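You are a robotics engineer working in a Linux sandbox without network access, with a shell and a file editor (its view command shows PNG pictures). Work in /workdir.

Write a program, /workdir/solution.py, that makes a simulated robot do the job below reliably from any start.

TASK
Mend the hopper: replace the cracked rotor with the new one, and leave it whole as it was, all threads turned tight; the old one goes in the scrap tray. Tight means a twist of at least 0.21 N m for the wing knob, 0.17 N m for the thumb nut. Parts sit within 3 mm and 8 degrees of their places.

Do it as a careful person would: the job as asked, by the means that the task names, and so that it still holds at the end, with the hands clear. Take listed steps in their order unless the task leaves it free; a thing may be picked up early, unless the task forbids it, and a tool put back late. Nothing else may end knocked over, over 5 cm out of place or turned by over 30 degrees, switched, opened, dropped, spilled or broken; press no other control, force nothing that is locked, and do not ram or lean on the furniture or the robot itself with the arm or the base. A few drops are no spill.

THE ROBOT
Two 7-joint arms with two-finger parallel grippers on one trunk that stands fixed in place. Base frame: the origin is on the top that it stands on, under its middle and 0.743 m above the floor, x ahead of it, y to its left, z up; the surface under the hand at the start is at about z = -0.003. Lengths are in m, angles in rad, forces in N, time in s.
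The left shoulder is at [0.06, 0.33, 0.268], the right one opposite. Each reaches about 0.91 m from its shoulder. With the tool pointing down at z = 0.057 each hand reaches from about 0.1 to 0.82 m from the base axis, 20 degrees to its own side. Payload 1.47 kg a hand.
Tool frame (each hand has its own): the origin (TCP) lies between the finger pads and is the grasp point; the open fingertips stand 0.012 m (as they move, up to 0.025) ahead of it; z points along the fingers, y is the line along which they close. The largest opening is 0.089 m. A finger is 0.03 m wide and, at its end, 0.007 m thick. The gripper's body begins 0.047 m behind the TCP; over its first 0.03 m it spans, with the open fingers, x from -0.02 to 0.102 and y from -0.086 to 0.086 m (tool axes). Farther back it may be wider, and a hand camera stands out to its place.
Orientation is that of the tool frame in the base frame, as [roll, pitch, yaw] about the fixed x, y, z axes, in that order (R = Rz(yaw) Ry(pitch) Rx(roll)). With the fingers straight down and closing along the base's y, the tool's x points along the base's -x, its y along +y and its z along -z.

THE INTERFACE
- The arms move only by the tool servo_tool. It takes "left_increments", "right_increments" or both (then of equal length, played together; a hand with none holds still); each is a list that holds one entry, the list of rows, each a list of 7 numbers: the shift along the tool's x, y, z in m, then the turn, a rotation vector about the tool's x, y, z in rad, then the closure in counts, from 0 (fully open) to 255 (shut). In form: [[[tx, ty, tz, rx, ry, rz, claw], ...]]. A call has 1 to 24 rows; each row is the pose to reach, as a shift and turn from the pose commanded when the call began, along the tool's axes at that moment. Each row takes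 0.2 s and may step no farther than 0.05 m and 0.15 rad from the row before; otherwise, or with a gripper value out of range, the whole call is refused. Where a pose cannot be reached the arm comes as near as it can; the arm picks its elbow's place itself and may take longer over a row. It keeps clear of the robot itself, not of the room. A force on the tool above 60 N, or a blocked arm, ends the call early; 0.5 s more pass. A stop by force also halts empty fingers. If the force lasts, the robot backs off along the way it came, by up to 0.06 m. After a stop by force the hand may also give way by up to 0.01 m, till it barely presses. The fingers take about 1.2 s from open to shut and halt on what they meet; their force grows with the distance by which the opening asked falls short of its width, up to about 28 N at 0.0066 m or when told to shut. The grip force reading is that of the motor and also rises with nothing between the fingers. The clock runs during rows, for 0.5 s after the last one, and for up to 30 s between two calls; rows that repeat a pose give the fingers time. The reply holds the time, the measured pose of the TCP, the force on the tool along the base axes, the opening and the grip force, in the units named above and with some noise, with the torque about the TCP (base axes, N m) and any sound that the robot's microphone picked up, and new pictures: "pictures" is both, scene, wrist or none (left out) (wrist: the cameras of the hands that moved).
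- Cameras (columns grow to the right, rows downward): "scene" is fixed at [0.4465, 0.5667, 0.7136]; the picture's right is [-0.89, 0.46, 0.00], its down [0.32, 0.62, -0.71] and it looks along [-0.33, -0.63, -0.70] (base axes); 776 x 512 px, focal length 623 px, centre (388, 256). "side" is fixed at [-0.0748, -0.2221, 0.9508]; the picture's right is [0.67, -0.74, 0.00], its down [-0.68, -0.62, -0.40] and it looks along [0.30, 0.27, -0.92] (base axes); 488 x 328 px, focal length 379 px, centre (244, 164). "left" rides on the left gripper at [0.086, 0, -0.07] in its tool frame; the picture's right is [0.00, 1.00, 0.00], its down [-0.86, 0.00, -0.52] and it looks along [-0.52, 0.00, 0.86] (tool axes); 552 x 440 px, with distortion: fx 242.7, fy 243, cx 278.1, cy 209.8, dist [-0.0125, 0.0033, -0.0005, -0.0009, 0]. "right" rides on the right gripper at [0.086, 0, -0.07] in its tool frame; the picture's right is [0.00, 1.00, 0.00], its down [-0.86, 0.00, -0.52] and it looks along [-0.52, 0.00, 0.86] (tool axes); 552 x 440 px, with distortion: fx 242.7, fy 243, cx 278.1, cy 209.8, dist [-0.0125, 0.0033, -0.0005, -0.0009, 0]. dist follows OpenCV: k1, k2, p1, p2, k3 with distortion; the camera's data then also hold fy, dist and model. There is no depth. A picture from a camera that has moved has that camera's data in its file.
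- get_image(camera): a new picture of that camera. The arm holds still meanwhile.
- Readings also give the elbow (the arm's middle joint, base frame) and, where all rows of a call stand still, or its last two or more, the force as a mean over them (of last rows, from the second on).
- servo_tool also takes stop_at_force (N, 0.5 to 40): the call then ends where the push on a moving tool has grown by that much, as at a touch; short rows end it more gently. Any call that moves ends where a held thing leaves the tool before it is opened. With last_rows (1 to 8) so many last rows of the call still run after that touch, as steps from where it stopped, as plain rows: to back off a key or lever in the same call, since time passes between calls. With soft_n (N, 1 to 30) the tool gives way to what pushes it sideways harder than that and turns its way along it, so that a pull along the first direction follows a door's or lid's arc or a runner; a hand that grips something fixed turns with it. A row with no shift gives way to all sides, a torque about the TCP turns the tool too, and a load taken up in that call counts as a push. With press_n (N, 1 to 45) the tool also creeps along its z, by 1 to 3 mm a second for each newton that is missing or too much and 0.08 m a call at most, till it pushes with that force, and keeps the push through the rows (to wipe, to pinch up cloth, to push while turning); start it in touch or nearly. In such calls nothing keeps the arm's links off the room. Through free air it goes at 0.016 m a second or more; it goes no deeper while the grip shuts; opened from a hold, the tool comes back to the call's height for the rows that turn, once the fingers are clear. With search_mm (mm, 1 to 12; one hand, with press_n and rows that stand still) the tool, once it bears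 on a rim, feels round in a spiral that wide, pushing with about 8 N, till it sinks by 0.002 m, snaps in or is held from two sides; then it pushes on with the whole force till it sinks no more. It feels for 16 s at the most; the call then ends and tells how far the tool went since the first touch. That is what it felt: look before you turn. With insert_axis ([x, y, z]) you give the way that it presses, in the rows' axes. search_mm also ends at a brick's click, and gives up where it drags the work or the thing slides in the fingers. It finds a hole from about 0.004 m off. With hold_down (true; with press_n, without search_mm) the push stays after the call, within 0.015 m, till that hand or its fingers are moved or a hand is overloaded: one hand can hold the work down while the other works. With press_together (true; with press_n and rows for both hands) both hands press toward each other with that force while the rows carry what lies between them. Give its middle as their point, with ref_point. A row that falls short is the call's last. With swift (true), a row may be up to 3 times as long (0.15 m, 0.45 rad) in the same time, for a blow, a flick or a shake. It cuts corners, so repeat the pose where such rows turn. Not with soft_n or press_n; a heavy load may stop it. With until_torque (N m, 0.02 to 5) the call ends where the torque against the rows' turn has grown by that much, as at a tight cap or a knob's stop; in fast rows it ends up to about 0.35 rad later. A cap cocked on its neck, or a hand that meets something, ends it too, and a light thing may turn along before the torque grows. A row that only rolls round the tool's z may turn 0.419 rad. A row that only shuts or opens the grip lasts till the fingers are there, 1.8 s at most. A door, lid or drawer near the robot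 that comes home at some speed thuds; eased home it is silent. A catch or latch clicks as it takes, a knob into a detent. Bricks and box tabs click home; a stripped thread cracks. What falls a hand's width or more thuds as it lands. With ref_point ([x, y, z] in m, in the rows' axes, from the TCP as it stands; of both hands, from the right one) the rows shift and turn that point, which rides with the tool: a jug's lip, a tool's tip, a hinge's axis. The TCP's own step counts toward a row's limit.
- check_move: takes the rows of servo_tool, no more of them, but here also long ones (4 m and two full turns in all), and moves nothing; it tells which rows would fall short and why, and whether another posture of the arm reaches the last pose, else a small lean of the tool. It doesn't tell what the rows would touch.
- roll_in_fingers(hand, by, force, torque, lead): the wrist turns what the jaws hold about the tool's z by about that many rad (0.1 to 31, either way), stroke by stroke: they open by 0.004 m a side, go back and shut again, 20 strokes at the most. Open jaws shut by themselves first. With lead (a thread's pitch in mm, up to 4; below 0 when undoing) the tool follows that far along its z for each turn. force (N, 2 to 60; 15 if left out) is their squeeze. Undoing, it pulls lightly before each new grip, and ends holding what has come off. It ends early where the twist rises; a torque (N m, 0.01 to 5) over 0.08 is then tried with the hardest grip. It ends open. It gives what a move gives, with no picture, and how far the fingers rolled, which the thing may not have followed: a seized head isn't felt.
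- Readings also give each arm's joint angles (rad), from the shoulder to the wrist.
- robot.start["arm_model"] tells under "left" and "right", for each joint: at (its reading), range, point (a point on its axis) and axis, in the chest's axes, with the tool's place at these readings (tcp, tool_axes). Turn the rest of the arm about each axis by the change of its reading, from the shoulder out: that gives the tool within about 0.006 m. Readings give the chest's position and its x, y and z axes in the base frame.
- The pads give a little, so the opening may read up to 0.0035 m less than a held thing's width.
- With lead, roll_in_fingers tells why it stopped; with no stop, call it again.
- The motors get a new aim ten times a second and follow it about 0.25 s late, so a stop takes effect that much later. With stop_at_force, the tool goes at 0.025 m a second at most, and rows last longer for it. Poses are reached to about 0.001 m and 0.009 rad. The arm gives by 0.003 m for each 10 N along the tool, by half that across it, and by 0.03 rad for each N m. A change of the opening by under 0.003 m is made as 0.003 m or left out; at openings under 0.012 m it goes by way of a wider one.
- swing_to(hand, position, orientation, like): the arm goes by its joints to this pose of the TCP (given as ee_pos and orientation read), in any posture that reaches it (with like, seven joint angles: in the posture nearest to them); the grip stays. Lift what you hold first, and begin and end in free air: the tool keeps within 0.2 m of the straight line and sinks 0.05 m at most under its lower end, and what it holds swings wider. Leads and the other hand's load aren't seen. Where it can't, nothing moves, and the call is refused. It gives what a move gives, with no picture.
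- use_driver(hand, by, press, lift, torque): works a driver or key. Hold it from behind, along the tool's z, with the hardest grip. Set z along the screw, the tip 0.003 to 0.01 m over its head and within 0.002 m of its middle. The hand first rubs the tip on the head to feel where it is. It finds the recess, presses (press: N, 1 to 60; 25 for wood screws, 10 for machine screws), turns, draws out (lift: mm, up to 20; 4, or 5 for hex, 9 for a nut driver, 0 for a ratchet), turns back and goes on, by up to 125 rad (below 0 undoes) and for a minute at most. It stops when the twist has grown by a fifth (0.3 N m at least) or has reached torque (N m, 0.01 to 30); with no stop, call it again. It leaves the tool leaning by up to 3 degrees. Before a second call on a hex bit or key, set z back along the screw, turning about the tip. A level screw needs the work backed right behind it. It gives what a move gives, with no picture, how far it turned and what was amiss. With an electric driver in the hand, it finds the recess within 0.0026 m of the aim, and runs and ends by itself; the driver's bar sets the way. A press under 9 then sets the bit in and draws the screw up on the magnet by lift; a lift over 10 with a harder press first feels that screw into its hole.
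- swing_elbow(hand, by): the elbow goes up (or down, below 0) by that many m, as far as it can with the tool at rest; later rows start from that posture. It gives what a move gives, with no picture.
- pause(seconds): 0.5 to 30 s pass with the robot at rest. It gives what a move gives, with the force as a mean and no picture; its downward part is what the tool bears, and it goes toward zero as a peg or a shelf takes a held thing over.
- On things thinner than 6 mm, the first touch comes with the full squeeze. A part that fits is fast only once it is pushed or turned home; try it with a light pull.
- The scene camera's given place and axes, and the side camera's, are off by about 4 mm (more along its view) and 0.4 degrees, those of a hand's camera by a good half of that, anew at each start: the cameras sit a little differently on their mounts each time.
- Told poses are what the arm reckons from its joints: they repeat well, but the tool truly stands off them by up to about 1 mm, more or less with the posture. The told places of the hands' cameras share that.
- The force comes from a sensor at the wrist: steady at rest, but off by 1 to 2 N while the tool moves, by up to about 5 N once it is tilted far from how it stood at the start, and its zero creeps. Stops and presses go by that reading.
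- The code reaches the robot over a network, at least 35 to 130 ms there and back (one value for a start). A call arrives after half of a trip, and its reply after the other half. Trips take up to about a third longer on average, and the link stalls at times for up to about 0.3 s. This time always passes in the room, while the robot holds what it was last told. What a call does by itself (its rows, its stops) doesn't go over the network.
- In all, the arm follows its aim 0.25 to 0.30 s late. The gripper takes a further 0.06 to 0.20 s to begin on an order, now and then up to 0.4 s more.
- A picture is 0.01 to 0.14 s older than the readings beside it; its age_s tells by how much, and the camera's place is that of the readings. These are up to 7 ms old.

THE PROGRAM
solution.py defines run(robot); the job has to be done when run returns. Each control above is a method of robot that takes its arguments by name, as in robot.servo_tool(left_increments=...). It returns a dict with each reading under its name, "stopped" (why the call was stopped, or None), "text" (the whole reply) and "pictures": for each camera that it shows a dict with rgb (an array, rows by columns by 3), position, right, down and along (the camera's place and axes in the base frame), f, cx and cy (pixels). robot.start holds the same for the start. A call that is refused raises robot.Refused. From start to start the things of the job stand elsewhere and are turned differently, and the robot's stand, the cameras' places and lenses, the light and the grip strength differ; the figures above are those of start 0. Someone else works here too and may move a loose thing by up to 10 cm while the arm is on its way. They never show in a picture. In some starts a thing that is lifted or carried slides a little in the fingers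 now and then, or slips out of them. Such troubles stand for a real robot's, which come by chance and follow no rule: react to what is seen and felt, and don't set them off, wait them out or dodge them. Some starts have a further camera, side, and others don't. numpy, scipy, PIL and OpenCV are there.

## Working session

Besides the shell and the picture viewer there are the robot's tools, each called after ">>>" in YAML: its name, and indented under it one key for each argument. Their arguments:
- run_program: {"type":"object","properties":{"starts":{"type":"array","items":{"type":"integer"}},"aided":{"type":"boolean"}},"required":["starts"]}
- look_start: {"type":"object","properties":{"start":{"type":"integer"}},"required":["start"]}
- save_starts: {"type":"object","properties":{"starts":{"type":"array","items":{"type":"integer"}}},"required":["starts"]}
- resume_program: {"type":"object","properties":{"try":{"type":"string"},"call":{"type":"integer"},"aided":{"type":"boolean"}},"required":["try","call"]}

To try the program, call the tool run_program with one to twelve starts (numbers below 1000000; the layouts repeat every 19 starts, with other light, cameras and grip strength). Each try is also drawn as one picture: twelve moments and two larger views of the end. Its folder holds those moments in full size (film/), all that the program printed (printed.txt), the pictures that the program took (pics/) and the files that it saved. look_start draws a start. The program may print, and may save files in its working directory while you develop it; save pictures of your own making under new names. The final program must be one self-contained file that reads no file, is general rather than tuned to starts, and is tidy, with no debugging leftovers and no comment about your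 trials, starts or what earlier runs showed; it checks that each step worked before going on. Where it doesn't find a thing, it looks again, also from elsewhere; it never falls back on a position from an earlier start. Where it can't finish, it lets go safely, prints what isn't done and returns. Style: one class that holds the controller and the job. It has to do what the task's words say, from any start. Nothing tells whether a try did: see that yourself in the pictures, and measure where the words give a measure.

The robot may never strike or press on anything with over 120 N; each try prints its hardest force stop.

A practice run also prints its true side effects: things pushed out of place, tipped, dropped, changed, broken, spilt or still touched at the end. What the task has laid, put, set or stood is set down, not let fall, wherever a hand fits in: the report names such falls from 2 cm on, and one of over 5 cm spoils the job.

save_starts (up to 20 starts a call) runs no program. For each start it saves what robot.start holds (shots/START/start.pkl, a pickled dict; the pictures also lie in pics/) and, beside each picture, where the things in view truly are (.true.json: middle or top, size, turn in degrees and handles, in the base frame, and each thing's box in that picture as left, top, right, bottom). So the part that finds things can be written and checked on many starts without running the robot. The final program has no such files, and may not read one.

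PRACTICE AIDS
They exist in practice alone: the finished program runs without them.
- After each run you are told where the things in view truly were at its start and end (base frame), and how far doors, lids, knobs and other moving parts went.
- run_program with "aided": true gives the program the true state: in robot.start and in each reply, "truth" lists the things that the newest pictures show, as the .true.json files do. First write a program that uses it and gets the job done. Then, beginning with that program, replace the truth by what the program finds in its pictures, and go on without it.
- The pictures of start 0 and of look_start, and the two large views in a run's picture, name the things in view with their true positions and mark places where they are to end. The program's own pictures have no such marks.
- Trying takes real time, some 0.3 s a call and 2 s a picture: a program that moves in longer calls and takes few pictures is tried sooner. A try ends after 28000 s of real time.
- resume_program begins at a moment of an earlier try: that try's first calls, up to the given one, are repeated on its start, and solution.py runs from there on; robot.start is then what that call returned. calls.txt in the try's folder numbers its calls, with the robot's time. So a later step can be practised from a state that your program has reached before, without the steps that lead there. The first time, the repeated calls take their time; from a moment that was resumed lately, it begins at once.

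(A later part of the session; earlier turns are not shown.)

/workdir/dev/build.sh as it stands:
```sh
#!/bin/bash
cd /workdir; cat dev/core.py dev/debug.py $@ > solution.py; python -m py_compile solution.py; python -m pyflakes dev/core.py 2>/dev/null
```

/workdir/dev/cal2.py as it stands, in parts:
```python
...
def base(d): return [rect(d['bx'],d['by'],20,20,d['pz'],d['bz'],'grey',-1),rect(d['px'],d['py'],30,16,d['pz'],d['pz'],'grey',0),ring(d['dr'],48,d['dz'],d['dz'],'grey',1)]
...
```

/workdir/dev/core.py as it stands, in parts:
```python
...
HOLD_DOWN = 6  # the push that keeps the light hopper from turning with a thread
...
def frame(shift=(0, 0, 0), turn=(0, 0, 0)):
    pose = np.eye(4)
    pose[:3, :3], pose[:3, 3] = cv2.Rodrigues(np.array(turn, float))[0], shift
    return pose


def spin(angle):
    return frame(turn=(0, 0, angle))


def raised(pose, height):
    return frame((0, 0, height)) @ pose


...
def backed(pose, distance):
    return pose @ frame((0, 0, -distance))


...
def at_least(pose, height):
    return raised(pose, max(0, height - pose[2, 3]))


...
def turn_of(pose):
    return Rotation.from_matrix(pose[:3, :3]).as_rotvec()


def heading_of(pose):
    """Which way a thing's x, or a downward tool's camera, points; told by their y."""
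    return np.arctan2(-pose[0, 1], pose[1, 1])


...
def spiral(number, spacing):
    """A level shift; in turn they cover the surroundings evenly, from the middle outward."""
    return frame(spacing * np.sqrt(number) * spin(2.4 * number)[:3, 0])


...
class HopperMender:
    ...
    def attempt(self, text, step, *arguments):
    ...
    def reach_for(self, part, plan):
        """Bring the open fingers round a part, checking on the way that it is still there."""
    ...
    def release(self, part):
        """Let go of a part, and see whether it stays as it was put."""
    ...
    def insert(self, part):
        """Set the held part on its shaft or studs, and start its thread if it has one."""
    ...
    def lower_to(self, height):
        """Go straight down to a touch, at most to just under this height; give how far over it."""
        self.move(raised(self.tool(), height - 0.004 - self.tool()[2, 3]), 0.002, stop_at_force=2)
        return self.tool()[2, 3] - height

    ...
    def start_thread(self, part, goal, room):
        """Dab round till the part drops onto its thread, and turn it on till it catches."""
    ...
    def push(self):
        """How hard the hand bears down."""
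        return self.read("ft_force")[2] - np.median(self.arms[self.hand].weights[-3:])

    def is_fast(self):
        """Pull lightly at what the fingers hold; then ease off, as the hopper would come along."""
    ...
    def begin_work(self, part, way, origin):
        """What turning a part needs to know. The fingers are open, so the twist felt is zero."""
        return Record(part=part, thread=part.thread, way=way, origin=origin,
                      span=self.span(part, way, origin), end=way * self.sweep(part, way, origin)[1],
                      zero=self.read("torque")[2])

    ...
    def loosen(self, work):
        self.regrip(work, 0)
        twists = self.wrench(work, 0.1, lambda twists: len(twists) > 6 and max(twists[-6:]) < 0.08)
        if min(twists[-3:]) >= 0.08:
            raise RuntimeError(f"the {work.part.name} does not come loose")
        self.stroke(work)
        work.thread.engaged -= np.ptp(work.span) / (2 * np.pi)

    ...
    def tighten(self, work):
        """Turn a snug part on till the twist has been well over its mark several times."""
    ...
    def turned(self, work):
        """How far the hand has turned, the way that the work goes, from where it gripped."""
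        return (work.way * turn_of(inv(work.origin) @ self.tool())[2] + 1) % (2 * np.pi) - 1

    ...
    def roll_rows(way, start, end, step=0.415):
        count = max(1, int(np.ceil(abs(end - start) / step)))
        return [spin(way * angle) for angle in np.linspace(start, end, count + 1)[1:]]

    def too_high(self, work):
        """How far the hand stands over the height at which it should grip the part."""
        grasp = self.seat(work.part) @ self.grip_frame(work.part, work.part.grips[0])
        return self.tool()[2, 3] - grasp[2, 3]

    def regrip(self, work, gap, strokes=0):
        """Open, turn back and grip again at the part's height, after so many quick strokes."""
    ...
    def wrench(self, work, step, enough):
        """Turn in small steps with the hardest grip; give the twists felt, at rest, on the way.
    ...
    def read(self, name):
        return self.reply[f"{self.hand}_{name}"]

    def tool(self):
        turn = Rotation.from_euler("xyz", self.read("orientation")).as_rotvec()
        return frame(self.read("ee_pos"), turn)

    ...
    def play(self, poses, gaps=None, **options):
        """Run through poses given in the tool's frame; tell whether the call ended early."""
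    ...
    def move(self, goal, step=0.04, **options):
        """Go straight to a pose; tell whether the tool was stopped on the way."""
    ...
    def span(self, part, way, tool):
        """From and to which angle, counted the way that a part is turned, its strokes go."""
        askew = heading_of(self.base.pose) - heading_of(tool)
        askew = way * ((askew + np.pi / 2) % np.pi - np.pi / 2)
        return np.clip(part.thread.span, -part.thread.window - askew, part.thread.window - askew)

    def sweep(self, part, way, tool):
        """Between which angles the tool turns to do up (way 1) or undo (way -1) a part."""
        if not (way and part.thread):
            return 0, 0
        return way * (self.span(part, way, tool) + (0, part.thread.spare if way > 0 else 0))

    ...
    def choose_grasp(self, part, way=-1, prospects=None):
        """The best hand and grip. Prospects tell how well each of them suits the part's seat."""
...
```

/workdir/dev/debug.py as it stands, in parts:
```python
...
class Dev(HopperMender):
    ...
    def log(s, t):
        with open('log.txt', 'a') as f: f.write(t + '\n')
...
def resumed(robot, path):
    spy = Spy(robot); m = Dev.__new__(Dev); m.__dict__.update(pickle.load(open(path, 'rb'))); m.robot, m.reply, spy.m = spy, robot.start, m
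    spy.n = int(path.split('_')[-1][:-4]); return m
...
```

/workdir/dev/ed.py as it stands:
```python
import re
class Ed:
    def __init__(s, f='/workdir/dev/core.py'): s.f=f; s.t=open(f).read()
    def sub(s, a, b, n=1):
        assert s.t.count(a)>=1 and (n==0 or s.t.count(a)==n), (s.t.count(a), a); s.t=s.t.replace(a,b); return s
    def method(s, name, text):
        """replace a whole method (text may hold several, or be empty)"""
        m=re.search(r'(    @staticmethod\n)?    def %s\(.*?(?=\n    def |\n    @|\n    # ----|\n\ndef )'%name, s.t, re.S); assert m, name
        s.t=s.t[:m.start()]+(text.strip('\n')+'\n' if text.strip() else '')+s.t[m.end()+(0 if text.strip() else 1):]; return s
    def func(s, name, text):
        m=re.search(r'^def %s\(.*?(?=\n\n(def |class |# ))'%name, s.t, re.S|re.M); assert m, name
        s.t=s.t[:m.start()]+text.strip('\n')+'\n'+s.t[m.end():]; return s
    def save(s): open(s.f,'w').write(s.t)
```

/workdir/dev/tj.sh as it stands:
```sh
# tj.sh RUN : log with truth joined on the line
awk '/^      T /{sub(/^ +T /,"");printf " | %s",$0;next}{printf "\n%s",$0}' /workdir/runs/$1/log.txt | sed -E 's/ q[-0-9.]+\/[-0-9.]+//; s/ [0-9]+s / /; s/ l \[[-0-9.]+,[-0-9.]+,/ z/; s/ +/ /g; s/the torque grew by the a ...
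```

```bash
cd /workdir && dev/py sm.py 037 1 | cut -c1-420; awk '/== fit the wing/{f=1} f' runs/037_start132/log.txt | sed -n '12,200p' | sed -E 's/ q[-0-9.]+\/[-0-9.]+//; s/ [0-9]+s / /; s/ l \[[-0-9.]+,[-0-9.]+,/ z/; s/ +/ /g; s/the torque grew by the amount asked/tq/' | grep -v "wrench\|PRINT" | head -50 | cut -c1-120
```

```text
109: v10 thumb nut [0.0,0.7,2.0] -0.1 0/0 [1.6,-0.0,-0.0] q0.47/0.47/1; new rotor is not between fingers
    low -0.0 2.1 2.3 1.4 2.3 1.2 2.1 2.1 1.5 2.0 1.9 2.0 2.2 -2.1 -0.5 2.9 3.3 3.7 3.7 -1.3 3.2 -1.6 | tw (27) 23 22 24 19 35 / (12) 11 13 21 27 32 / (8) 20 26 25 30 26
114: #190 : thud']; thumb nut slipped out of fingers; fingers met something over thumb nut; v58 thumb nut [0.8,-0.9,0.5] -0.2 90/90 [2.8,-0.5,0.1] q0.64/0.64/1; thumb nut may not be tight yet x2
    low 18.8 2.0 1.9 1.9 2.0 -0.5 0.2 3.5 0.1 1.6 -1.2 | tw (28) 22 21 21 23 63 / (14) 12 13 9 1 7 / (8) 8 3 15 25 22 / (14) 17 21 31 21 17 / (13) 7 6 14 22 25
116: v17 thumb nut [-1.1,-2.1,-1.1] 0.4 0/0 [-1.6,-0.2,0.0] q0.72/0.72/1; v51 thumb nut [-5.3,1.6,-6.0] 0.5 9/0 [-6.8,-0.5,5.6] q0.29/0.58/52; thumb nut has slid in fingers; v52 thumb nut [-5.6,-0.4,-7.3] -0.3 0/8 [-0.8,0.1,-0.1] q0.51/0.51/1
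    low 0.4 0.4 14.6 0.7 2.1 1.6 2.5 2.5 1.6 2.7 2.8 2.4 2.8 -0.7 1.1 | tw (12) 32 23 32 30 29 / (5) 4 13 23 30 40 / (8) 18 30 29 30 25
127: v10 thumb nut [-1.3,-0.0,-2.1] 0.4 0/0 [-1.1,-1.1,0.0] q0.85/0.85/1; thumb nut may not be tight yet x2
    low 19.8 1.2 0.1 2.9 1.0 1.0 | tw (27) 10 19 20 19 37 / (14) 14 13 6 -4 -2 / (8) 8 9 18 22 22 / (9) 7 8 15 19 22 / (4) 20 28 29 22
129: fingers do not hold thumb nut
    low 0.3 1.9 -1.0 0.1 3.9 3.5 -1.0 -0.4 | tw (10) 27 22 30 30 28 / (12) 17 27 28 30 22 / (10) 4 18 25 21 33
130: 
    low 0.2 -0.8 -0.3 3.3 3.1 3.5 2.9 -1.1 3.0 3.6 3.6 2.9 3.3 3.3 -0.5 3.4 3.2 3.2 3.4 3.1 3.2 3.3 2.1 3.0 3.1 3.3 3.1 2.9 3.0 2.9 2.7 -1.8 | tw (14) 30 28 32 31 29 / (9) 17 11 21 31 24 / (9) 21 19 26 29 33
131: bowl has moved
    low 0.1 -0.7 10.5 -0.6 -0.6 | tw (11) 28 29 30 32 34 / (5) 15 22 26 23 29 / (5) 19 16 24 22 39
132: wing knob may not be tight yet; wing knob has moved; neither hand gets at wing knob x6
    low 20.6 0.9 | tw 
133: 
    low 6.7 2.3 0.4 0.6 0.7 0.4 | tw (28) 15 13 11 27 30 / (7) 14 28 27 29 27 / (6) 19 22 26 23 30
134: v22 wing knob [1.0,1.0,-4.0] 23.0 0/0 [0.0,0.0,0.0] q0.06/0.59/256
    low 15.2 1.0 0.2 0.7 0.8 | tw (32) 11 13 23 29 34 / (8) 19 23 28 31 33 / (10) 16 9 7 23 30
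135: 
    low -0.3 0.3 0.2 3.4 3.2 3.5 3.3 0.1 3.7 1.7 | tw (15) 31 27 27 27 26 / (6) 18 24 22 27 25 / (13) 19 21 26 24 33
136: v10 thumb nut [-0.7,2.7,-1.9] -0.2 0/0 [-1.9,-0.1,0.0] q0.82/0.82/1
    low -0.1 0.6 0.3 3.0 1.1 1.0 | tw (27) 24 28 26 28 36 / (11) 13 10 3 21 29 / (6) 17 23 28 28 32
 #420 take z58.9] y-58 F[0.2,0.9,-1.1] Tz-0.01 g22.8/27.8 
 #422 glide z159.2] y-58 F[0.6,1.3,-1.4] Tz-0.01 g22.8/28.1 
 #423 glide z158.6] y-144 F[-0.3,0.8,-0.8] Tz-0.01 g22.8/27.9 
 v38 held wing knob err [-0.1,-0.6,-0.7] -0.3d tilt 0/0 slid [0.2, 0.7, 0.0]/5
 v38 locate hopper err [0.3,0.6,-0.1] 0.4d tilt 0/0 moved 0.4 q[0.86]
 #427 insert z139.4] y-144 F[-0.1,0.6,-1.2] Tz-0.01 g22.8/27.5 
 #428 insert z121.4] y-144 F[0.1,0.8,-0.9] Tz-0.01 g22.8/28.4 
 #429 lower_to z116.5] y-144 F[0.2,0.9,-0.5] Tz-0.02 g22.8/28.3 SR 4: force 
 lower 0.9
 #430 start_thread z116.3] y164 F[0.3,0.9,-0.5] Tz-0.02 g22.8/28.0 
 #431 pulls z116.3] y164 F[0.3,0.8,-0.4] Tz-0.04 g22.8/28.3 
 #432 pulls z116.3] y164 F[0.8,-0.2,-3.6] Tz-0.04 g22.8/27.9 
 #433 pulls z116.3] y164 F[0.1,1.2,-1.0] Tz-0.04 g22.8/27.5 
 #434 set_gap z116.3] y164 F[0.2,1.0,-0.8] Tz-0.04 g22.8/27.5 
 #435 stroke z115.7] y36 F[0.4,0.9,-0.9] Tz-0.02 g22.8/27.8 
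 #436 set_gap z115.7] y36 F[0.1,1.0,-0.9] Tz-0.01 g58.0/0.0 
 #437 regrip z116.1] y-144 F[0.5,0.9,-0.8] Tz0.0 g22.8/16.5 
 #438 stroke z115.6] y36 F[0.6,0.4,-1.0] Tz0.01 g22.8/26.8 
 #439 regrip z116.0] y-144 F[0.1,0.8,-0.9] Tz-0.01 g22.8/16.3 
 #440 stroke z115.5] y36 F[-0.4,1.5,1.9] Tz0.02 g22.8/27.1 
 #441 regrip z114.6] y-144 F[0.3,1.1,-1.0] Tz-0.01 g22.8/15.8 
 #442 stroke z114.1] y36 F[-1.3,-1.5,0.8] Tz0.02 g22.8/27.2 
 #443 regrip z114.2] y-144 F[0.3,0.9,-1.0] Tz0.0 g22.8/16.7 
 #444 stroke z114.1] y36 F[0.8,0.6,-0.9] Tz0.01 g22.8/28.0 
 #445 regrip z114.4] y-144 F[0.1,1.1,-0.9] Tz-0.01 g22.8/16.7 
 #446 stroke z113.9] y36 F[0.3,-0.3,-0.8] Tz-0.04 g22.8/27.3 
 #447 regrip z113.3] y-144 F[0.1,0.7,-1.1] Tz0.0 g22.8/15.7 
 #448 stroke z112.8] y36 F[0.6,0.8,-1.0] Tz0.02 g22.8/27.1 
 #449 regrip z113.3] y-144 F[0.2,0.8,-0.9] Tz-0.01 g22.8/16.7 
 #450 stroke z112.6] y36 F[-0.6,2.1,2.9] Tz0.01 g22.8/27.4 
 #451 regrip z112.8] y-144 F[0.1,0.6,-0.7] Tz-0.04 g22.8/16.5 
 #452 stroke z112.3] y36 F[-0.3,2.2,2.6] Tz0.02 g22.8/26.8 
 #453 regrip z112.1] y-144 F[0.3,0.8,-1.2] Tz-0.01 g22.8/16.1 
 #454 stroke z111.6] y36 F[-0.7,2.5,2.5] Tz0.01 g22.8/27.1 
 #455 regrip z111.0] y-144 F[0.4,0.6,-0.5] Tz-0.01 g22.8/16.6 
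 #456 stroke z110.7] y36 F[0.5,2.3,1.9] Tz0.02 g22.8/27.3 
 #457 regrip z111.1] y-144 F[0.4,0.7,-0.8] Tz0.0 g22.8/16.8 
 #458 stroke z110.6] y36 F[-0.1,2.3,2.4] Tz0.02 g22.8/27.7 
 #459 regrip z110.0] y-144 F[0.8,-0.2,-0.9] Tz0.01 g22.8/16.3 
 #460 stroke z109.5] y36 F[-1.4,1.9,-1.1] Tz-0.01 g22.8/27.5 
 #461 regrip z111.8] y-144 F[0.1,1.9,1.9] Tz0.02 g22.8/16.3 
 #462 stroke z111.2] y36 F[-2.0,3.8,4.9] Tz0.04 g22.8/27.2 
 #463 regrip z107.5] y-144 F[0.4,0.5,-0.7] Tz0.01 g22.8/16.1 
 #464 stroke z107.5] y-155 F[0.4,0.9,-0.5] Tz-0.16 g22.8/27.0 SR 3: tq 
 twists 17 5 8 0 -1 0 0 0 0 -1 0 -1 4 6 7 7 6 4 7 2 1 2 6 5 4 2 0 9 2 3 0 0 0 0 -1 -1 0 -2 -1 -1 0 0 -1 0 0 -1 0 0 0 1 0
!! TROUBLE the wing knob may not be tight yet
 #526 set_gap z107.3] y120 F[0.1,0.8,-0.5] Tz-0.01 g40.8/0.2 
 #527 withdraw z192.1] y120 F[0.4,0.3,-0.6] Tz-0.01 g40.8/0.0 
 #528 set_gap z192.3] y120 F[0.1,0.6,-0.7] Tz-0.01 g40.8/0.1 
 #529 withdraw z192.1] y120 F[0.4,0.5,-0.8] Tz-0.01 g40.8/0.0 
```

```bash
cd /workdir && F='s/ q[-0-9.]+\/[-0-9.]+//; s/ [0-9]+s / /; s/ [lr] \[[-0-9.]+,[-0-9.]+,/ z/; s/ +/ /g; s/the torque grew by the amount asked/tq/; s/ g[0-9.]+\/[0-9.]+//; s/wrench//'; grep "cal " runs/037_start132/log.txt; grep -A14 "#464 " runs/037_start132/log.txt | sed -E "$F" | tr '\n' ';'; echo; sed -n '/#529 /,$p' runs/037_start132/log.txt | grep -v "#\|PRINT" | head -8 | cut -c1-150; echo; grep -B17 -m1 "TROUBLE the thumb nut may" runs/037_start127/log.txt | sed -E "$F" | tr '\n' ';'; echo; echo; grep -B17 -m1 "TROUBLE the thumb nut may" runs/037_start114/log.txt | sed -E "$F" | tr '\n' ';'
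```

```text
 cal left hopper err [0.4,-0.4,-0.1] -0.1d tilt 0/0 q[0.77] table -0.1 s 1.109 mount [0.3 1.4 0.8] [-0.13  0.18  0.11]
 cal right hopper err [0.1,-0.7,-0.1] -0.3d tilt 0/0 q[0.74] table -0.1 s 1.109 mount [-0.8 -0.2 -4.4] [0.06 0.04 0.05]
 #464 stroke z107.5] y-155 F[0.4,0.9,-0.5] Tz-0.16 SR 3: tq ; #465  z107.5] y-155 F[-0.3,2.4,2.2] Tz-0.08 ; #466  z107.5] y-155 F[0.4,0.4,-0.5] Tz0.16 ; #467  z107.7] y-157 F[0.4,0.3,-2.9] Tz0.04 ; #468  z107.7] y-159 F[0.6,0.7,-3.7] Tz0.07 ; #469  z108.1] y-160 F[0.3,0.5,-6.3] Tz-0.01 ; #470  z108.9] y-161 F[0.5,0.6,-5.8] Tz-0.02 ; #471  z108.3] y-163 F[0.2,0.8,-6.1] Tz-0.01 ; #472  z108.8] y-164 F[0.2,0.6,-5.8] Tz-0.01 ; #473  z107.7] y-166 F[0.2,0.6,-5.8] Tz-0.01 ; #474  z108.5] y-167 F[0.5,0.7,-5.8] Tz-0.01 ; #475  z109.0] y-169 F[0.3,0.5,-6.1] Tz-0.02 ; #476  z108.1] y-170 F[0.5,0.7,-6.0] Tz-0.01 ; #477  z107.8] y-171 F[0.4,0.5,-6.0] Tz-0.02 ; #478  z108.7] y-173 F[-0.2,0.4,-6.3] Tz0.03 ;
 plan wing knob left score 29 head -99 lean 0
 v39 locate wing knob err [0.5,-0.2,-0.5] -0.0d tilt 0/0 moved 0.8 q[0.3, 0.84, 0.25, 0.33, 0.18, 0.32, 0.39, 0.4, 0.39, 0.43, 0.4, 0.86]
!! TROUBLE the wing knob has moved
 plan wing knob left score -1000 head -66 lean 0
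!! TROUBLE neither hand gets at the wing knob
 plan wing knob left score -1000 head -66 lean 0
!! TROUBLE neither hand gets at the wing knob
 plan wing knob left score -1000 head -66 lean 0

 #683 regrip z74.1] y108 F[-0.4,-0.6,0.3] Tz0.02 ; #684  z74.1] y107 F[-0.9,0.4,2.7] Tz-0.02 ; #685  z74.1] y104 F[-1.0,-0.2,2.5] Tz0.07 ; #686  z74.0] y101 F[-1.7,1.0,5.3] Tz0.12 ; #687  z73.9] y98 F[-1.0,-0.2,4.5] Tz0.16 ; #688  z73.8] y94 F[-2.1,1.2,5.8] Tz0.19 ; #689  z73.8] y91 F[-0.3,-0.9,4.3] Tz0.26 ; #690  z73.7] y88 F[-0.2,0.0,4.9] Tz0.29 ; #691  z73.6] y84 F[-2.8,-1.3,6.4] Tz0.2 ; #692  z73.4] y80 F[-3.8,-0.5,5.2] Tz0.17 ; #693  z73.1] y77 F[-2.6,0.8,5.5] Tz0.18 ; #694  z72.4] y73 F[-1.7,-1.7,3.8] Tz0.14 ; #695  z72.1] y70 F[-1.4,-0.4,2.1] Tz0.13 ; #696  z72.0] y66 F[-0.6,-1.0,0.1] Tz0.06 ; #697  z72.1] y63 F[-0.6,-1.4,-0.4] Tz-0.04 ; #698  z73.3] y60 F[-0.4,1.1,-0.4] Tz-0.02 ; twists 7 12 16 19 26 29 20 17 18 14 13 6 -4 -2;!! TROUBLE the thumb nut may not be tight yet;

 #951 regrip z79.6] y121 F[-1.9,0.6,1.8] Tz-0.07 ; #952  z79.6] y121 F[-2.4,1.9,4.5] Tz-0.08 ; #953  z79.6] y117 F[-1.5,0.7,4.1] Tz0.0 ; #954  z79.7] y114 F[-1.0,0.1,5.6] Tz0.11 ; #955  z79.6] y111 F[-1.1,0.4,5.7] Tz0.12 ; #956  z79.5] y107 F[-1.1,2.6,8.8] Tz0.14 ; #957  z79.5] y104 F[-0.7,1.4,6.3] Tz0.17 ; #958  z79.4] y101 F[-1.2,0.7,6.1] Tz0.26 ; #959  z79.3] y98 F[-1.6,1.1,7.9] Tz0.28 ; #960  z79.2] y94 F[-1.7,-0.5,5.3] Tz0.21 ; #961  z78.9] y90 F[-2.3,2.5,8.5] Tz0.17 ; #962  z78.7] y87 F[-1.6,1.7,5.7] Tz0.12 ; #963  z78.5] y83 F[-3.3,0.3,6.1] Tz0.13 ; #964  z77.9] y80 F[-3.0,0.5,6.0] Tz0.09 ; #965  z77.5] y76 F[-2.7,0.7,5.5] Tz0.01 ; #966  z77.5] y73 F[-2.6,-1.0,3.9] Tz0.07 ; twists 0 11 12 14 17 26 28 21 17 12 13 9 1 7;!! TROUBLE the thumb nut may not be tight yet;
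```

```bash
cd /workdir && cat > /tmp/p3.py <<'EOF'
import sys; sys.path.insert(0,'/workdir/dev')
from ed import Ed
e=Ed()
e.method('span','''    def span(self, hand, part, way, tool):
        """From and to which angle, counted the way that a part is turned, its strokes go."""
        thread = part.thread
        if thread.window:
            askew = heading_of(self.base.pose) - heading_of(tool)
            askew = way * ((askew + np.pi / 2) % np.pi - np.pi / 2)
            return np.clip(thread.span, -thread.window - askew, thread.window - askew)
        x, y = tool[:2, 3] - self.arms[hand].points[0, :2]
        wound = way * ((np.arctan2(y, x) - heading_of(tool)) % (2 * np.pi) - np.pi)
        return thread.span - np.clip(wound + thread.span[1] + thread.spare - EASY_ROLL, 0, np.pi)
''')
e.method('sweep','''    def sweep(self, hand, part, way, tool):
        """Between which angles the tool turns to do up (way 1) or undo (way -1) a part."""
        if not (way and part.thread):
            return 0, 0
        return way * (self.span(hand, part, way, tool) + (0, part.thread.spare if way > 0 else 0))
''')
e.method('begin_work','''    def begin_work(self, part, way, origin):
        """What turning a part needs to know. The fingers are open, so the twist felt is zero."""
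        job = self.hand, part, way, origin
        return Record(part=part, thread=part.thread, way=way, origin=origin, span=self.span(*job),
                      end=way * self.sweep(*job)[1], zero=self.read("torque")[2])
''')
e.method('turned','''    def turned(self, work):
        """How far the hand has turned, the way that the work goes, from where it gripped."""
        angle, least = work.way * turn_of(inv(work.origin) @ self.tool())[2], work.span[0] - 1
        return least + (angle - least) % (2 * np.pi)
''')
e.sub('self.sweep(part, 1, pose @ self.grip)','self.sweep(self.hand, part, 1, pose @ self.grip)')
e.sub('sweep = self.sweep(part, way, tool)','sweep = self.sweep(hand, part, way, tool)')
e.sub('sweep=self.sweep(part, way, part.pose @ grip)','sweep=self.sweep(hand, part, way, part.pose @ grip)')
e.sub('cramp = np.ptp(part.thread.span) - np.ptp(self.span(part, way, tool)) if any(sweep) else 0','cramp = max(0, np.ptp(part.thread.span) - np.ptp(sweep)) if any(sweep) else 0')
e.sub('abs(rolls).max() - 2.6)','abs(rolls).max() - EASY_ROLL)')
e.sub('SURVEY = [','EASY_ROLL = 2.6  # the wrist rolls this far either way with room to spare\nSURVEY = [')
e.sub('window=np.inf','window=None')
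e.sub('''advance = min(0.0002 * (HOLD_DOWN - self.push()), self.too_high(work) + 0.0015)''','''advance = min(0.0002 * (HOLD_DOWN - self.push()), max(self.too_high(work) + 0.0012, 0))''')
e.sub('''        advance = frame((0, 0, np.clip(self.too_high(work), -0.002, 0.002)))
''','''        advance = frame((0, 0, np.clip(self.too_high(work) - GIVE * self.push(), -0.002, 0.002)))
''')
e.sub('0.0002 * (HOLD_DOWN - self.push()), max(self.too_high(work) + 0.0012, 0))','0.7 * GIVE * (HOLD_DOWN - self.push()), headroom)')
e.sub('''            advance = min(0.7''','''            headroom = max(self.too_high(work) + 0.0012, 0)
            advance = min(0.7''')
e.sub('HOLD_DOWN = 6','GIVE = 0.0003  # how far the arm gives along the tool for each newton\nHOLD_DOWN = 6')
e.sub('self.play([frame(), frame((0, 0, 0.001))], gaps=0)','self.play([frame(), frame((0, 0, GIVE * (HOLD_DOWN - self.push())))], gaps=0)')
e.sub('''            twists = np.array(thread.twists + twists)
            return twists[-1] > 0.32 or (twists >= thread.tight + 0.04).sum() >= thread.proofs
''','''            surplus = np.array(thread.twists + twists) - thread.tight
            return surplus[-1] > 0.17 or (surplus > 0.035).sum() >= thread.proofs
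''')
e.sub('proofs=8','proofs=12')
e.save()
EOF
python /tmp/p3.py; awk 'length>100' dev/core.py; grep -n "self.span(\|self.sweep(" dev/core.py | cut -c1-120
awk '/== fit the thumb/{f++} f==2' runs/037_start130/log.txt | grep -v "start_thread\| lower " | sed -n '12,42p' | sed -E 's/ q[-0-9.]+\/[-0-9.]+//; s/ [0-9]+s / /; s/ +/ /g; s/ Tz.*//' | cut -c1-130
```

```text
509:            back, ahead = self.sweep(self.hand, part, 1, pose @ self.grip)
582:        return Record(part=part, thread=part.thread, way=way, origin=origin, span=self.span(*job),
583:                      end=way * self.sweep(*job)[1], zero=self.read("torque")[2])
969:        return way * (self.span(hand, part, way, tool) + (0, part.thread.spare if way > 0 else 0))
976:        sweep = self.sweep(hand, part, way, tool)
1018:                                  sweep=self.sweep(hand, part, way, part.pose @ grip))
 #593 settle l [199.2,60.4,23.2] y-29 F[-1.9,-0.2,-0.4]
 #594 set_gap l [199.2,60.3,23.2] y-29 F[-1.8,-0.3,-0.2]
 #595 take l [199.2,60.7,55.0] y-29 F[-1.8,-0.9,-1.2]
 #597 glide l [198.9,60.5,125.2] y-29 F[-1.7,-0.4,-1.1]
 #598 glide l [247.0,4.3,125.4] y4 F[-2.4,-0.3,-1.6]
 v47 held thumb nut err [0.8,-0.2,-0.3] -0.3d tilt 0/0 slid [-0.5, -0.1, 0.0]/1
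 v47 locate hopper err [1.4,0.2,-0.3] 0.3d tilt 0/0 moved 0.8 q[0.68, 0.68, 0.27, 0.05, 0.29, 0.1, 0.59, 0.97]
 #602 insert l [246.7,4.7,105.0] y5 F[-1.5,-0.8,-1.1]
 #603 insert l [246.6,3.9,88.8] y4 F[-1.9,-0.4,-1.0]
 #604 lower_to l [246.7,4.2,84.9] y4 F[-2.0,-0.1,-0.3]
 #606 pulls l [246.6,4.3,84.5] y-42 F[-1.9,-0.1,-0.8]
 #607 pulls l [247.0,4.1,85.5] y-43 F[-1.7,-0.4,-0.7]
 #608 pulls l [246.5,4.2,86.1] y-43 F[-1.5,-0.8,-0.8]
 #609 pulls l [246.5,4.2,86.0] y-43 F[-1.6,-0.6,-0.8]
 #610 pulls l [246.5,4.4,87.0] y-43 F[-1.7,-0.3,-0.9]
 #611 pulls l [246.7,4.1,87.8] y-43 F[-1.5,-0.4,-0.8]
 #614 lower_to l [245.8,3.5,85.5] y5 F[-2.1,-0.4,-0.7]
 #617 lower_to l [246.9,3.5,85.5] y5 F[-1.4,-0.9,0.1]
 #620 lower_to l [247.3,5.0,84.8] y5 F[-2.1,-0.2,-0.9]
 #623 lower_to l [245.2,3.4,85.2] y4 F[-1.6,-0.5,-0.7]
 #626 lower_to l [248.3,3.5,85.2] y5 F[-1.7,-0.4,0.1]
 #629 lower_to l [246.2,6.0,81.4] y5 F[-2.1,-0.5,-1.6]
 #631 pulls l [246.0,5.7,83.1] y-42 F[-1.7,-0.4,-1.0]
 #632 pulls l [245.8,5.6,84.2] y-42 F[-1.6,-0.6,-1.0]
 #633 pulls l [245.8,5.6,84.1] y-42 F[-1.5,-0.6,-1.0]
 #634 pulls l [246.0,5.7,85.0] y-42 F[-1.7,-0.4,-0.9]
 #635 pulls l [245.9,5.6,85.8] y-42 F[-1.7,-0.4,-1.2]
 #636 pulls l [245.9,5.5,85.8] y-42 F[-1.7,-0.2,-1.1]
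 #639 lower_to l [245.9,2.4,85.3] y4 F[-1.8,-0.3,-0.5]
 #642 lower_to l [248.3,5.1,85.1] y4 F[-2.3,-0.1,-0.7]
 #645 lower_to l [245.2,4.7,85.1] y4 F[-0.8,0.5,-0.5]
```

```bash
cd /workdir && cat > /tmp/p4.py <<'EOF'
import sys; sys.path.insert(0,'/workdir/dev')
from ed import Ed
e=Ed()
e.method('start_thread','''    def start_thread(self, part, goal, room):
        """Dab round till the part drops onto its thread, and turn it on till it catches."""
        lead_in, highest, misses = part.lead_in * self.scale, -1, 0
        for dab in range(22):
            spot = spiral(misses, 0.0006) @ goal
            if dab:
                self.move(at_least(self.tool(), goal[2, 3] + lead_in + 0.003))
                self.move(raised(spot, lead_in + 0.003))
            height = self.lower_to(goal[2, 3])
            if not -0.003 < height < lead_in + 0.003:
                break
            highest = max(highest, height)
            if not dab or height < max(lead_in / 2, highest - 0.0015):
                poses = self.roll_rows(1, 0, min(room, 0.9), 0.2)
                self.play([backed(pose, -0.0002 * n) for n, pose in enumerate(poses, 1)])
                if self.is_fast():
                    return True
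            goal, misses = (spot, 0) if misses and height < highest - 0.002 else (goal, misses + 1)
        return False
''')
e.save()
EOF
python /tmp/p4.py; grep "==" runs/037_start132/log.txt | tail -3; cat > dev/e21.py <<'EOF'
def run(robot):
    m = resumed(robot, '/workdir/runs/037_start132/state_405.pkl'); k = m.knob
    k.thread.window, k.thread.proofs = None, 12
    m.attempt('fit knob', m.install, k)
    for i in range(3):
        m.log('== undo'); w = m.begin_work(k, -1, m.reach_for(k, m.choose_grasp(k))); m.log(f' span {w.span}'); m.regrip(w, 0)
        m.wrench(w, 0.1, lambda t: len(t) > 6 + 8 * i); k.pose = k.pose @ spin(0.7 + 0.8 * i); m.release(k); k.thread.twists = []
        m.attempt('fit knob', m.install, k)
EOF
sed -i "s/state_405/state_$(grep '== fit the wing' runs/037_start132/log.txt | grep -o '[0-9]*' )/" dev/e21.py; dev/build.sh dev/e21.py
```

```text
== fit the new rotor (call 378)
== fit the wing knob (call 407)
== move the hand clear (call 563)
```

>>> resume_program:
  try: "037_start132"
  call: 407
  aided: true

```text
start 132: the program ran to its end; ended at 1280 s after 353 calls; force stops 0; side effects: none; picture: runs/038_start132/film.png
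truly, at the start (base frame, m): hopper base middle [0.177, 0.091, 0.045], turned -99.0 degrees; rotor middle [0.191, 0.404, 0.013], turned -84.0 degrees; hopper bowl middle [0.177, 0.091, 0.094], turned -99.0 degrees; wing knob middle [0.177, 0.091, 0.092], turned -99.0 degrees; thumb nut middle [0.194, 0.195, 0.067], turned -99.0 degrees; thumb nut middle [0.16, -0.014, 0.067], turned -99.0 degrees; cracked rotor middle [0.177, 0.091, 0.068], turned -99.0 degrees; scrap tray top [0.246, -0.226, 0.004], turned -83.0 degrees; leaflet middle [0.415, 0.024, 0.137], turned -82.0 degrees; scrap tray middle [0.246, -0.226, 0.011], turned -83.0 degrees
truly, at the end (base frame, m): hopper base middle [0.177, 0.093, 0.045], turned -99.0 degrees; rotor middle [0.177, 0.093, 0.068], turned -158.0 degrees; hopper bowl middle [0.22, 0.559, 0.039], turned 30.0 degrees; wing knob middle [0.177, 0.093, 0.092], turned 5.0 degrees; thumb nut middle [0.241, 0.261, 0.008], turned -22.0 degrees; thumb nut middle [0.199, -0.101, 0.008], turned 30.0 degrees; cracked rotor middle [0.244, -0.226, 0.017], turned -144.0 degrees; scrap tray top [0.246, -0.226, 0.004], turned -83.0 degrees; leaflet middle [0.415, 0.024, 0.137], turned -82.0 degrees; scrap tray middle [0.246, -0.226, 0.011], turned -83.0 degrees
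```

```bash
cd /workdir && grep "==\|plan\|span\|twists\|TROUBLE\|!!" runs/038_start132/log.txt | cut -c1-150; grep "regrip\|stroke" runs/038_start132/log.txt | sed -E 's/.* (regrip|stroke) l \[[-0-9.]+,[-0-9.]+,([0-9.]+)\] y([-0-9]+) F\[[-0-9.]+,[-0-9.]+,([-0-9.]+)\].* q[-0-9.]+\/([-0-9.]+).*/\1 \2 F\4 q\5;/; s/regrip/r/; s/stroke/s/' | tr '\n' ' '
```

```text
== fit knob (call 407)
 plan wing knob left score 26 head -58 lean 0
 twists 16 17 18 19 20 22 23 23 24 23 23 36 36 36 34 32 29 28 28 27 26 22 23 22 19 21 21 22 32 37
== undo
 plan wing knob left score 30 head -175 lean 0
 span [-2.75772978  0.38386287]
 twists 23 17 13 8 2 2 2
== fit knob (call 530)
 plan wing knob left score 30 head 46 lean 0
 twists 13 14 16 16 18 20 21 20 23 23 22 22 23 22 25 34 32 31 30 28 27 27 27 24 28 29 23 28
== undo
 plan wing knob left score 30 head 5 lean 0
 span [0.         3.14159265]
 twists 25 21 15 9 4 3 4 3 4 4 3 4 4 4 4
== fit knob (call 614)
 plan wing knob left score 30 head 92 lean 0
 twists 13 14 15 17 18 18 21 22 23 22 21 25 23 21 36 34 33 32 31 29 28 29 27 26 24 27
== undo
 plan wing knob left score 30 head 5 lean 0
 span [0.         3.14159265]
 twists 24 19 15 10 4 3 4 3 3 4 4 3 3 4 4 4 4 4 4 4 4 4 4
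== fit knob (call 708)
 plan wing knob left score 30 head 137 lean 0
 twists 15 16 18 19 20 21 22 24 24 23 23 21 31 31 32 30 29 28 27 25 23 25 27 25 24 24 22 38
s 115.1 F2.2 q-1.2; r 116.0 F-0.8 q1.6; s 115.6 F-1.0 q-1.2; r 115.5 F-1.0 q1.6; s 115.0 F-1.2 q-1.2; r 115.0 F-0.8 q1.6; s 114.4 F-0.9 q-1.2; r 114.9 F-1.0 q1.6; s 114.3 F2.4 q-1.2; r 115.0 F-1.5 q1.6; s 114.5 F2.8 q-1.2; r 114.4 F-0.8 q1.6; s 113.8 F-0.8 q-1.2; r 113.6 F-0.8 q1.6; s 113.1 F2.7 q-1.2; r 113.4 F-0.6 q1.6; s 112.8 F0.0 q-1.2; r 112.1 F-0.9 q1.6; s 111.7 F-1.0 q-1.2; r 111.2 F-1.0 q1.6; s 110.6 F-0.9 q-1.2; r 111.4 F-0.7 q1.6; s 110.9 F1.8 q-1.2; r 110.9 F-0.9 q1.6; s 110.3 F-0.6 q-1.2; r 110.7 F-1.0 q1.6; s 110.2 F2.4 q-1.2; r 110.0 F-0.7 q1.6; s 110.0 F-0.8 q1.4; r 109.6 F-0.5 q-1.4; s 110.0 F-0.5 q-1.4; r 110.2 F-0.3 q-1.7; s 110.0 F-0.3 q-1.4; r 109.1 F-1.0 q-1.7; s 109.8 F2.5 q-1.5; r 110.0 F-0.9 q1.3; s 110.0 F-0.6 q1.3; 
```

```bash
cd /workdir && cat > /tmp/p5.py <<'EOF'
import sys; sys.path.insert(0,'/workdir/dev')
from ed import Ed
e=Ed()
e.sub('''        if work.end - self.turned(work) < 0.7:
            self.regrip(work, 0)
        thread.twists +=''','''        thread.twists +=''')
e.sub('''    def loosen(self, work):
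        self.regrip(work, 0)
''','''    def loosen(self, work):
''')
e.sub('work.thread.engaged -= np.ptp(work.span) / (2 * np.pi)','work.thread.engaged -= work.span[1] / (2 * np.pi)')
e.sub('''        self.play([frame(), frame((0, 0, GIVE''','''        if work.end - self.turned(work) < 0.7:
            self.regrip(work, 0)
        self.play([frame(), frame((0, 0, GIVE''')
e.sub('- EASY_ROLL, 0, np.pi)','- EASY_ROLL, 0, 2.1)')
e.save()
EOF
python /tmp/p5.py; sed -n '/# ---- Fitting and threads/,/# ---- Moving/p' dev/core.py | sed -n '72,200p'; dev/build.sh dev/drop.py
```

```text
        return False

    def push(self):
        """How hard the hand bears down."""
        return self.read("ft_force")[2] - np.median(self.arms[self.hand].weights[-3:])

    def is_fast(self):
        """Pull lightly at what the fingers hold; then ease off, as the hopper would come along."""
        def pulls(step):
            for _ in range(6):
                self.play([frame((0, 0, step))])
                yield -self.push()

        if not any(pull > 1.7 for pull in pulls(-0.0006)):
            return False
        if not any(pull < 1.2 for pull in pulls(0.0008)):
            raise RuntimeError("the pull on the hand does not ease")
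        return True

    def begin_work(self, part, way, origin):
        """What turning a part needs to know. The fingers are open, so the twist felt is zero."""
        job = self.hand, part, way, origin
        return Record(part=part, thread=part.thread, way=way, origin=origin, span=self.span(*job),
                      end=way * self.sweep(*job)[1], zero=self.read("torque")[2])

    def unscrew(self, part, origin):
        work, thread = self.begin_work(part, -1, origin), part.thread
        self.set_gap(0)
        self.require_grip(part)
        if thread.engaged > thread.turns / 3:
            self.loosen(work)
        else:
            thread.engaged = 0
        while thread.engaged > 0.5 or self.is_fast():
            if thread.engaged < -thread.turns:
                thread.engaged = thread.turns / 2
                raise RuntimeError(f"the {part.name} does not come off its thread")
            if thread.engaged < -1:  # what binds at the end of its thread is freed by turning it in
                self.play(self.roll_rows(1, 0, 0.5))
            self.strokes(work)

    def loosen(self, work):
        twists = self.wrench(work, 0.1, lambda twists: len(twists) > 6 and max(twists[-6:]) < 0.08)
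        if min(twists[-3:]) >= 0.08:
            raise RuntimeError(f"the {work.part.name} does not come loose")
        self.stroke(work)
        work.thread.engaged -= work.span[1] / (2 * np.pi)

    def screw_home(self, part, origin):
        thread, work = part.thread, self.begin_work(part, 1, origin)
        self.set_gap(0)
        self.require_grip(part)
        snug = self.stroke(work)
        self.set_gap(thread.opening * self.scale)
        tool = self.tool()
        self.settle(downward((*self.seat(part)[:2, 3], tool[2, 3]), heading_of(tool)))
        work = self.begin_work(part, 1, origin)
        while not snug:
            if thread.engaged > 2 * thread.turns:
                thread.engaged = thread.turns / 2
                raise RuntimeError(f"the {part.name} does not draw tight")
            snug = self.strokes(work)
        thread.engaged = thread.turns
        part.pose = self.seat(part)
        self.tighten(work)

    def tighten(self, work):
        """Turn a snug part on till the twist has been well over its mark several times."""
        thread = work.thread

        def proven(twists):
            surplus = np.array(thread.twists + twists) - thread.tight
            return surplus[-1] > 0.17 or (surplus > 0.035).sum() >= thread.proofs

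        thread.twists += self.wrench(work, thread.step, proven)
        at_its_best = len(thread.twists) > 36 and max(thread.twists) >= thread.tight + 0.01
        if not (proven([]) or at_its_best):
            raise RuntimeError(f"the {work.part.name} may not be tight yet")

    def turned(self, work):
        """How far the hand has turned, the way that the work goes, from where it gripped."""
        angle, least = work.way * turn_of(inv(work.origin) @ self.tool())[2], work.span[0] - 1
        return least + (angle - least) % (2 * np.pi)

    @staticmethod
    def roll_rows(way, start, end, step=0.415):
        count = max(1, int(np.ceil(abs(end - start) / step)))
        return [spin(way * angle) for angle in np.linspace(start, end, count + 1)[1:]]

    def too_high(self, work):
        """How far the hand stands over the height at which it should grip the part."""
        grasp = self.seat(work.part) @ self.grip_frame(work.part, work.part.grips[0])
        return self.tool()[2, 3] - grasp[2, 3]

    def regrip(self, work, gap, strokes=0):
        """Open, turn back and grip again at the part's height, after so many quick strokes."""
        advance = frame((0, 0, np.clip(self.too_high(work) - GIVE * self.push(), -0.002, 0.002)))
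        back, ahead = np.array(work.span) - min(self.turned(work), work.span[1] + 0.05)
        opening, rows, at = work.thread.opening * self.scale, [], 0
        for stroke in range(strokes + 1):
            if stroke:
                rows += [(pose, gap) for pose in self.roll_rows(work.way, back, ahead)]
                at = ahead
            poses = [spin(work.way * at)] + self.roll_rows(work.way, at, back)
            rows += [(pose, opening) for pose in poses] + [(poses[-1], gap)]
        self.play([frame()] + [advance @ pose for pose, _ in rows],
                  gaps=[opening] + [gap for _, gap in rows])

    def strokes(self, work):
        """Turn the part by a few strokes, or by one near its seat; tell whether it binds."""
        thread = work.thread
        count = 1 if work.way > 0 and thread.engaged > thread.turns - 1.5 else thread.strokes
        self.regrip(work, work.part.width * self.scale - 0.0045, count - 1)
        self.require_grip(work.part)
        thread.engaged += work.way * count * np.ptp(work.span) / (2 * np.pi)
        work.part.pose = self.seat(work.part)
        return self.stroke(work)

    def stroke(self, work):
        """Turn to the end of the span. Doing up, follow the part down, and stop where it binds."""
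        angle = max(work.span[1] - self.turned(work), 0)
        if work.way < 0:
            return self.play(self.roll_rows(-1, 0, angle))
        poses = self.roll_rows(1, 0, angle, 0.06 + np.ptp(work.span) / 20)
        return self.play([backed(pose, -0.001) for pose in poses], gaps=0, until_torque=0.1)

    def wrench(self, work, step, enough):
        """Turn in small steps with the hardest grip; give the twists felt, at rest, on the way.
```

```bash
cd /workdir && cat > /tmp/p6.py <<'EOF'
import sys; sys.path.insert(0,'/workdir/dev')
from ed import Ed
e=Ed()
e.method('tighten','''    def tighten(self, work):
        """Turn a snug part on till the twist has been well over its mark several times.

        Where the pads keep slipping, grip after grip, a smaller margin will do.
        """
        thread = work.thread

        def proven(twists):
            surplus = np.array(thread.twists + twists) - thread.tight
            return surplus[-1] > 0.17 or (surplus > 0.035).sum() >= thread.proofs

        thread.twists += self.wrench(work, thread.step, proven)
        barely = sum(twist > thread.tight + 0.01 for twist in thread.twists) > 2
        if not (proven([]) or barely and len(thread.twists) > 36):
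            raise RuntimeError(f"the {work.part.name} may not be tight yet")
''')
e.save()
EOF
python /tmp/p6.py; dev/build.sh dev/drop.py
```

```text
(no output)
```

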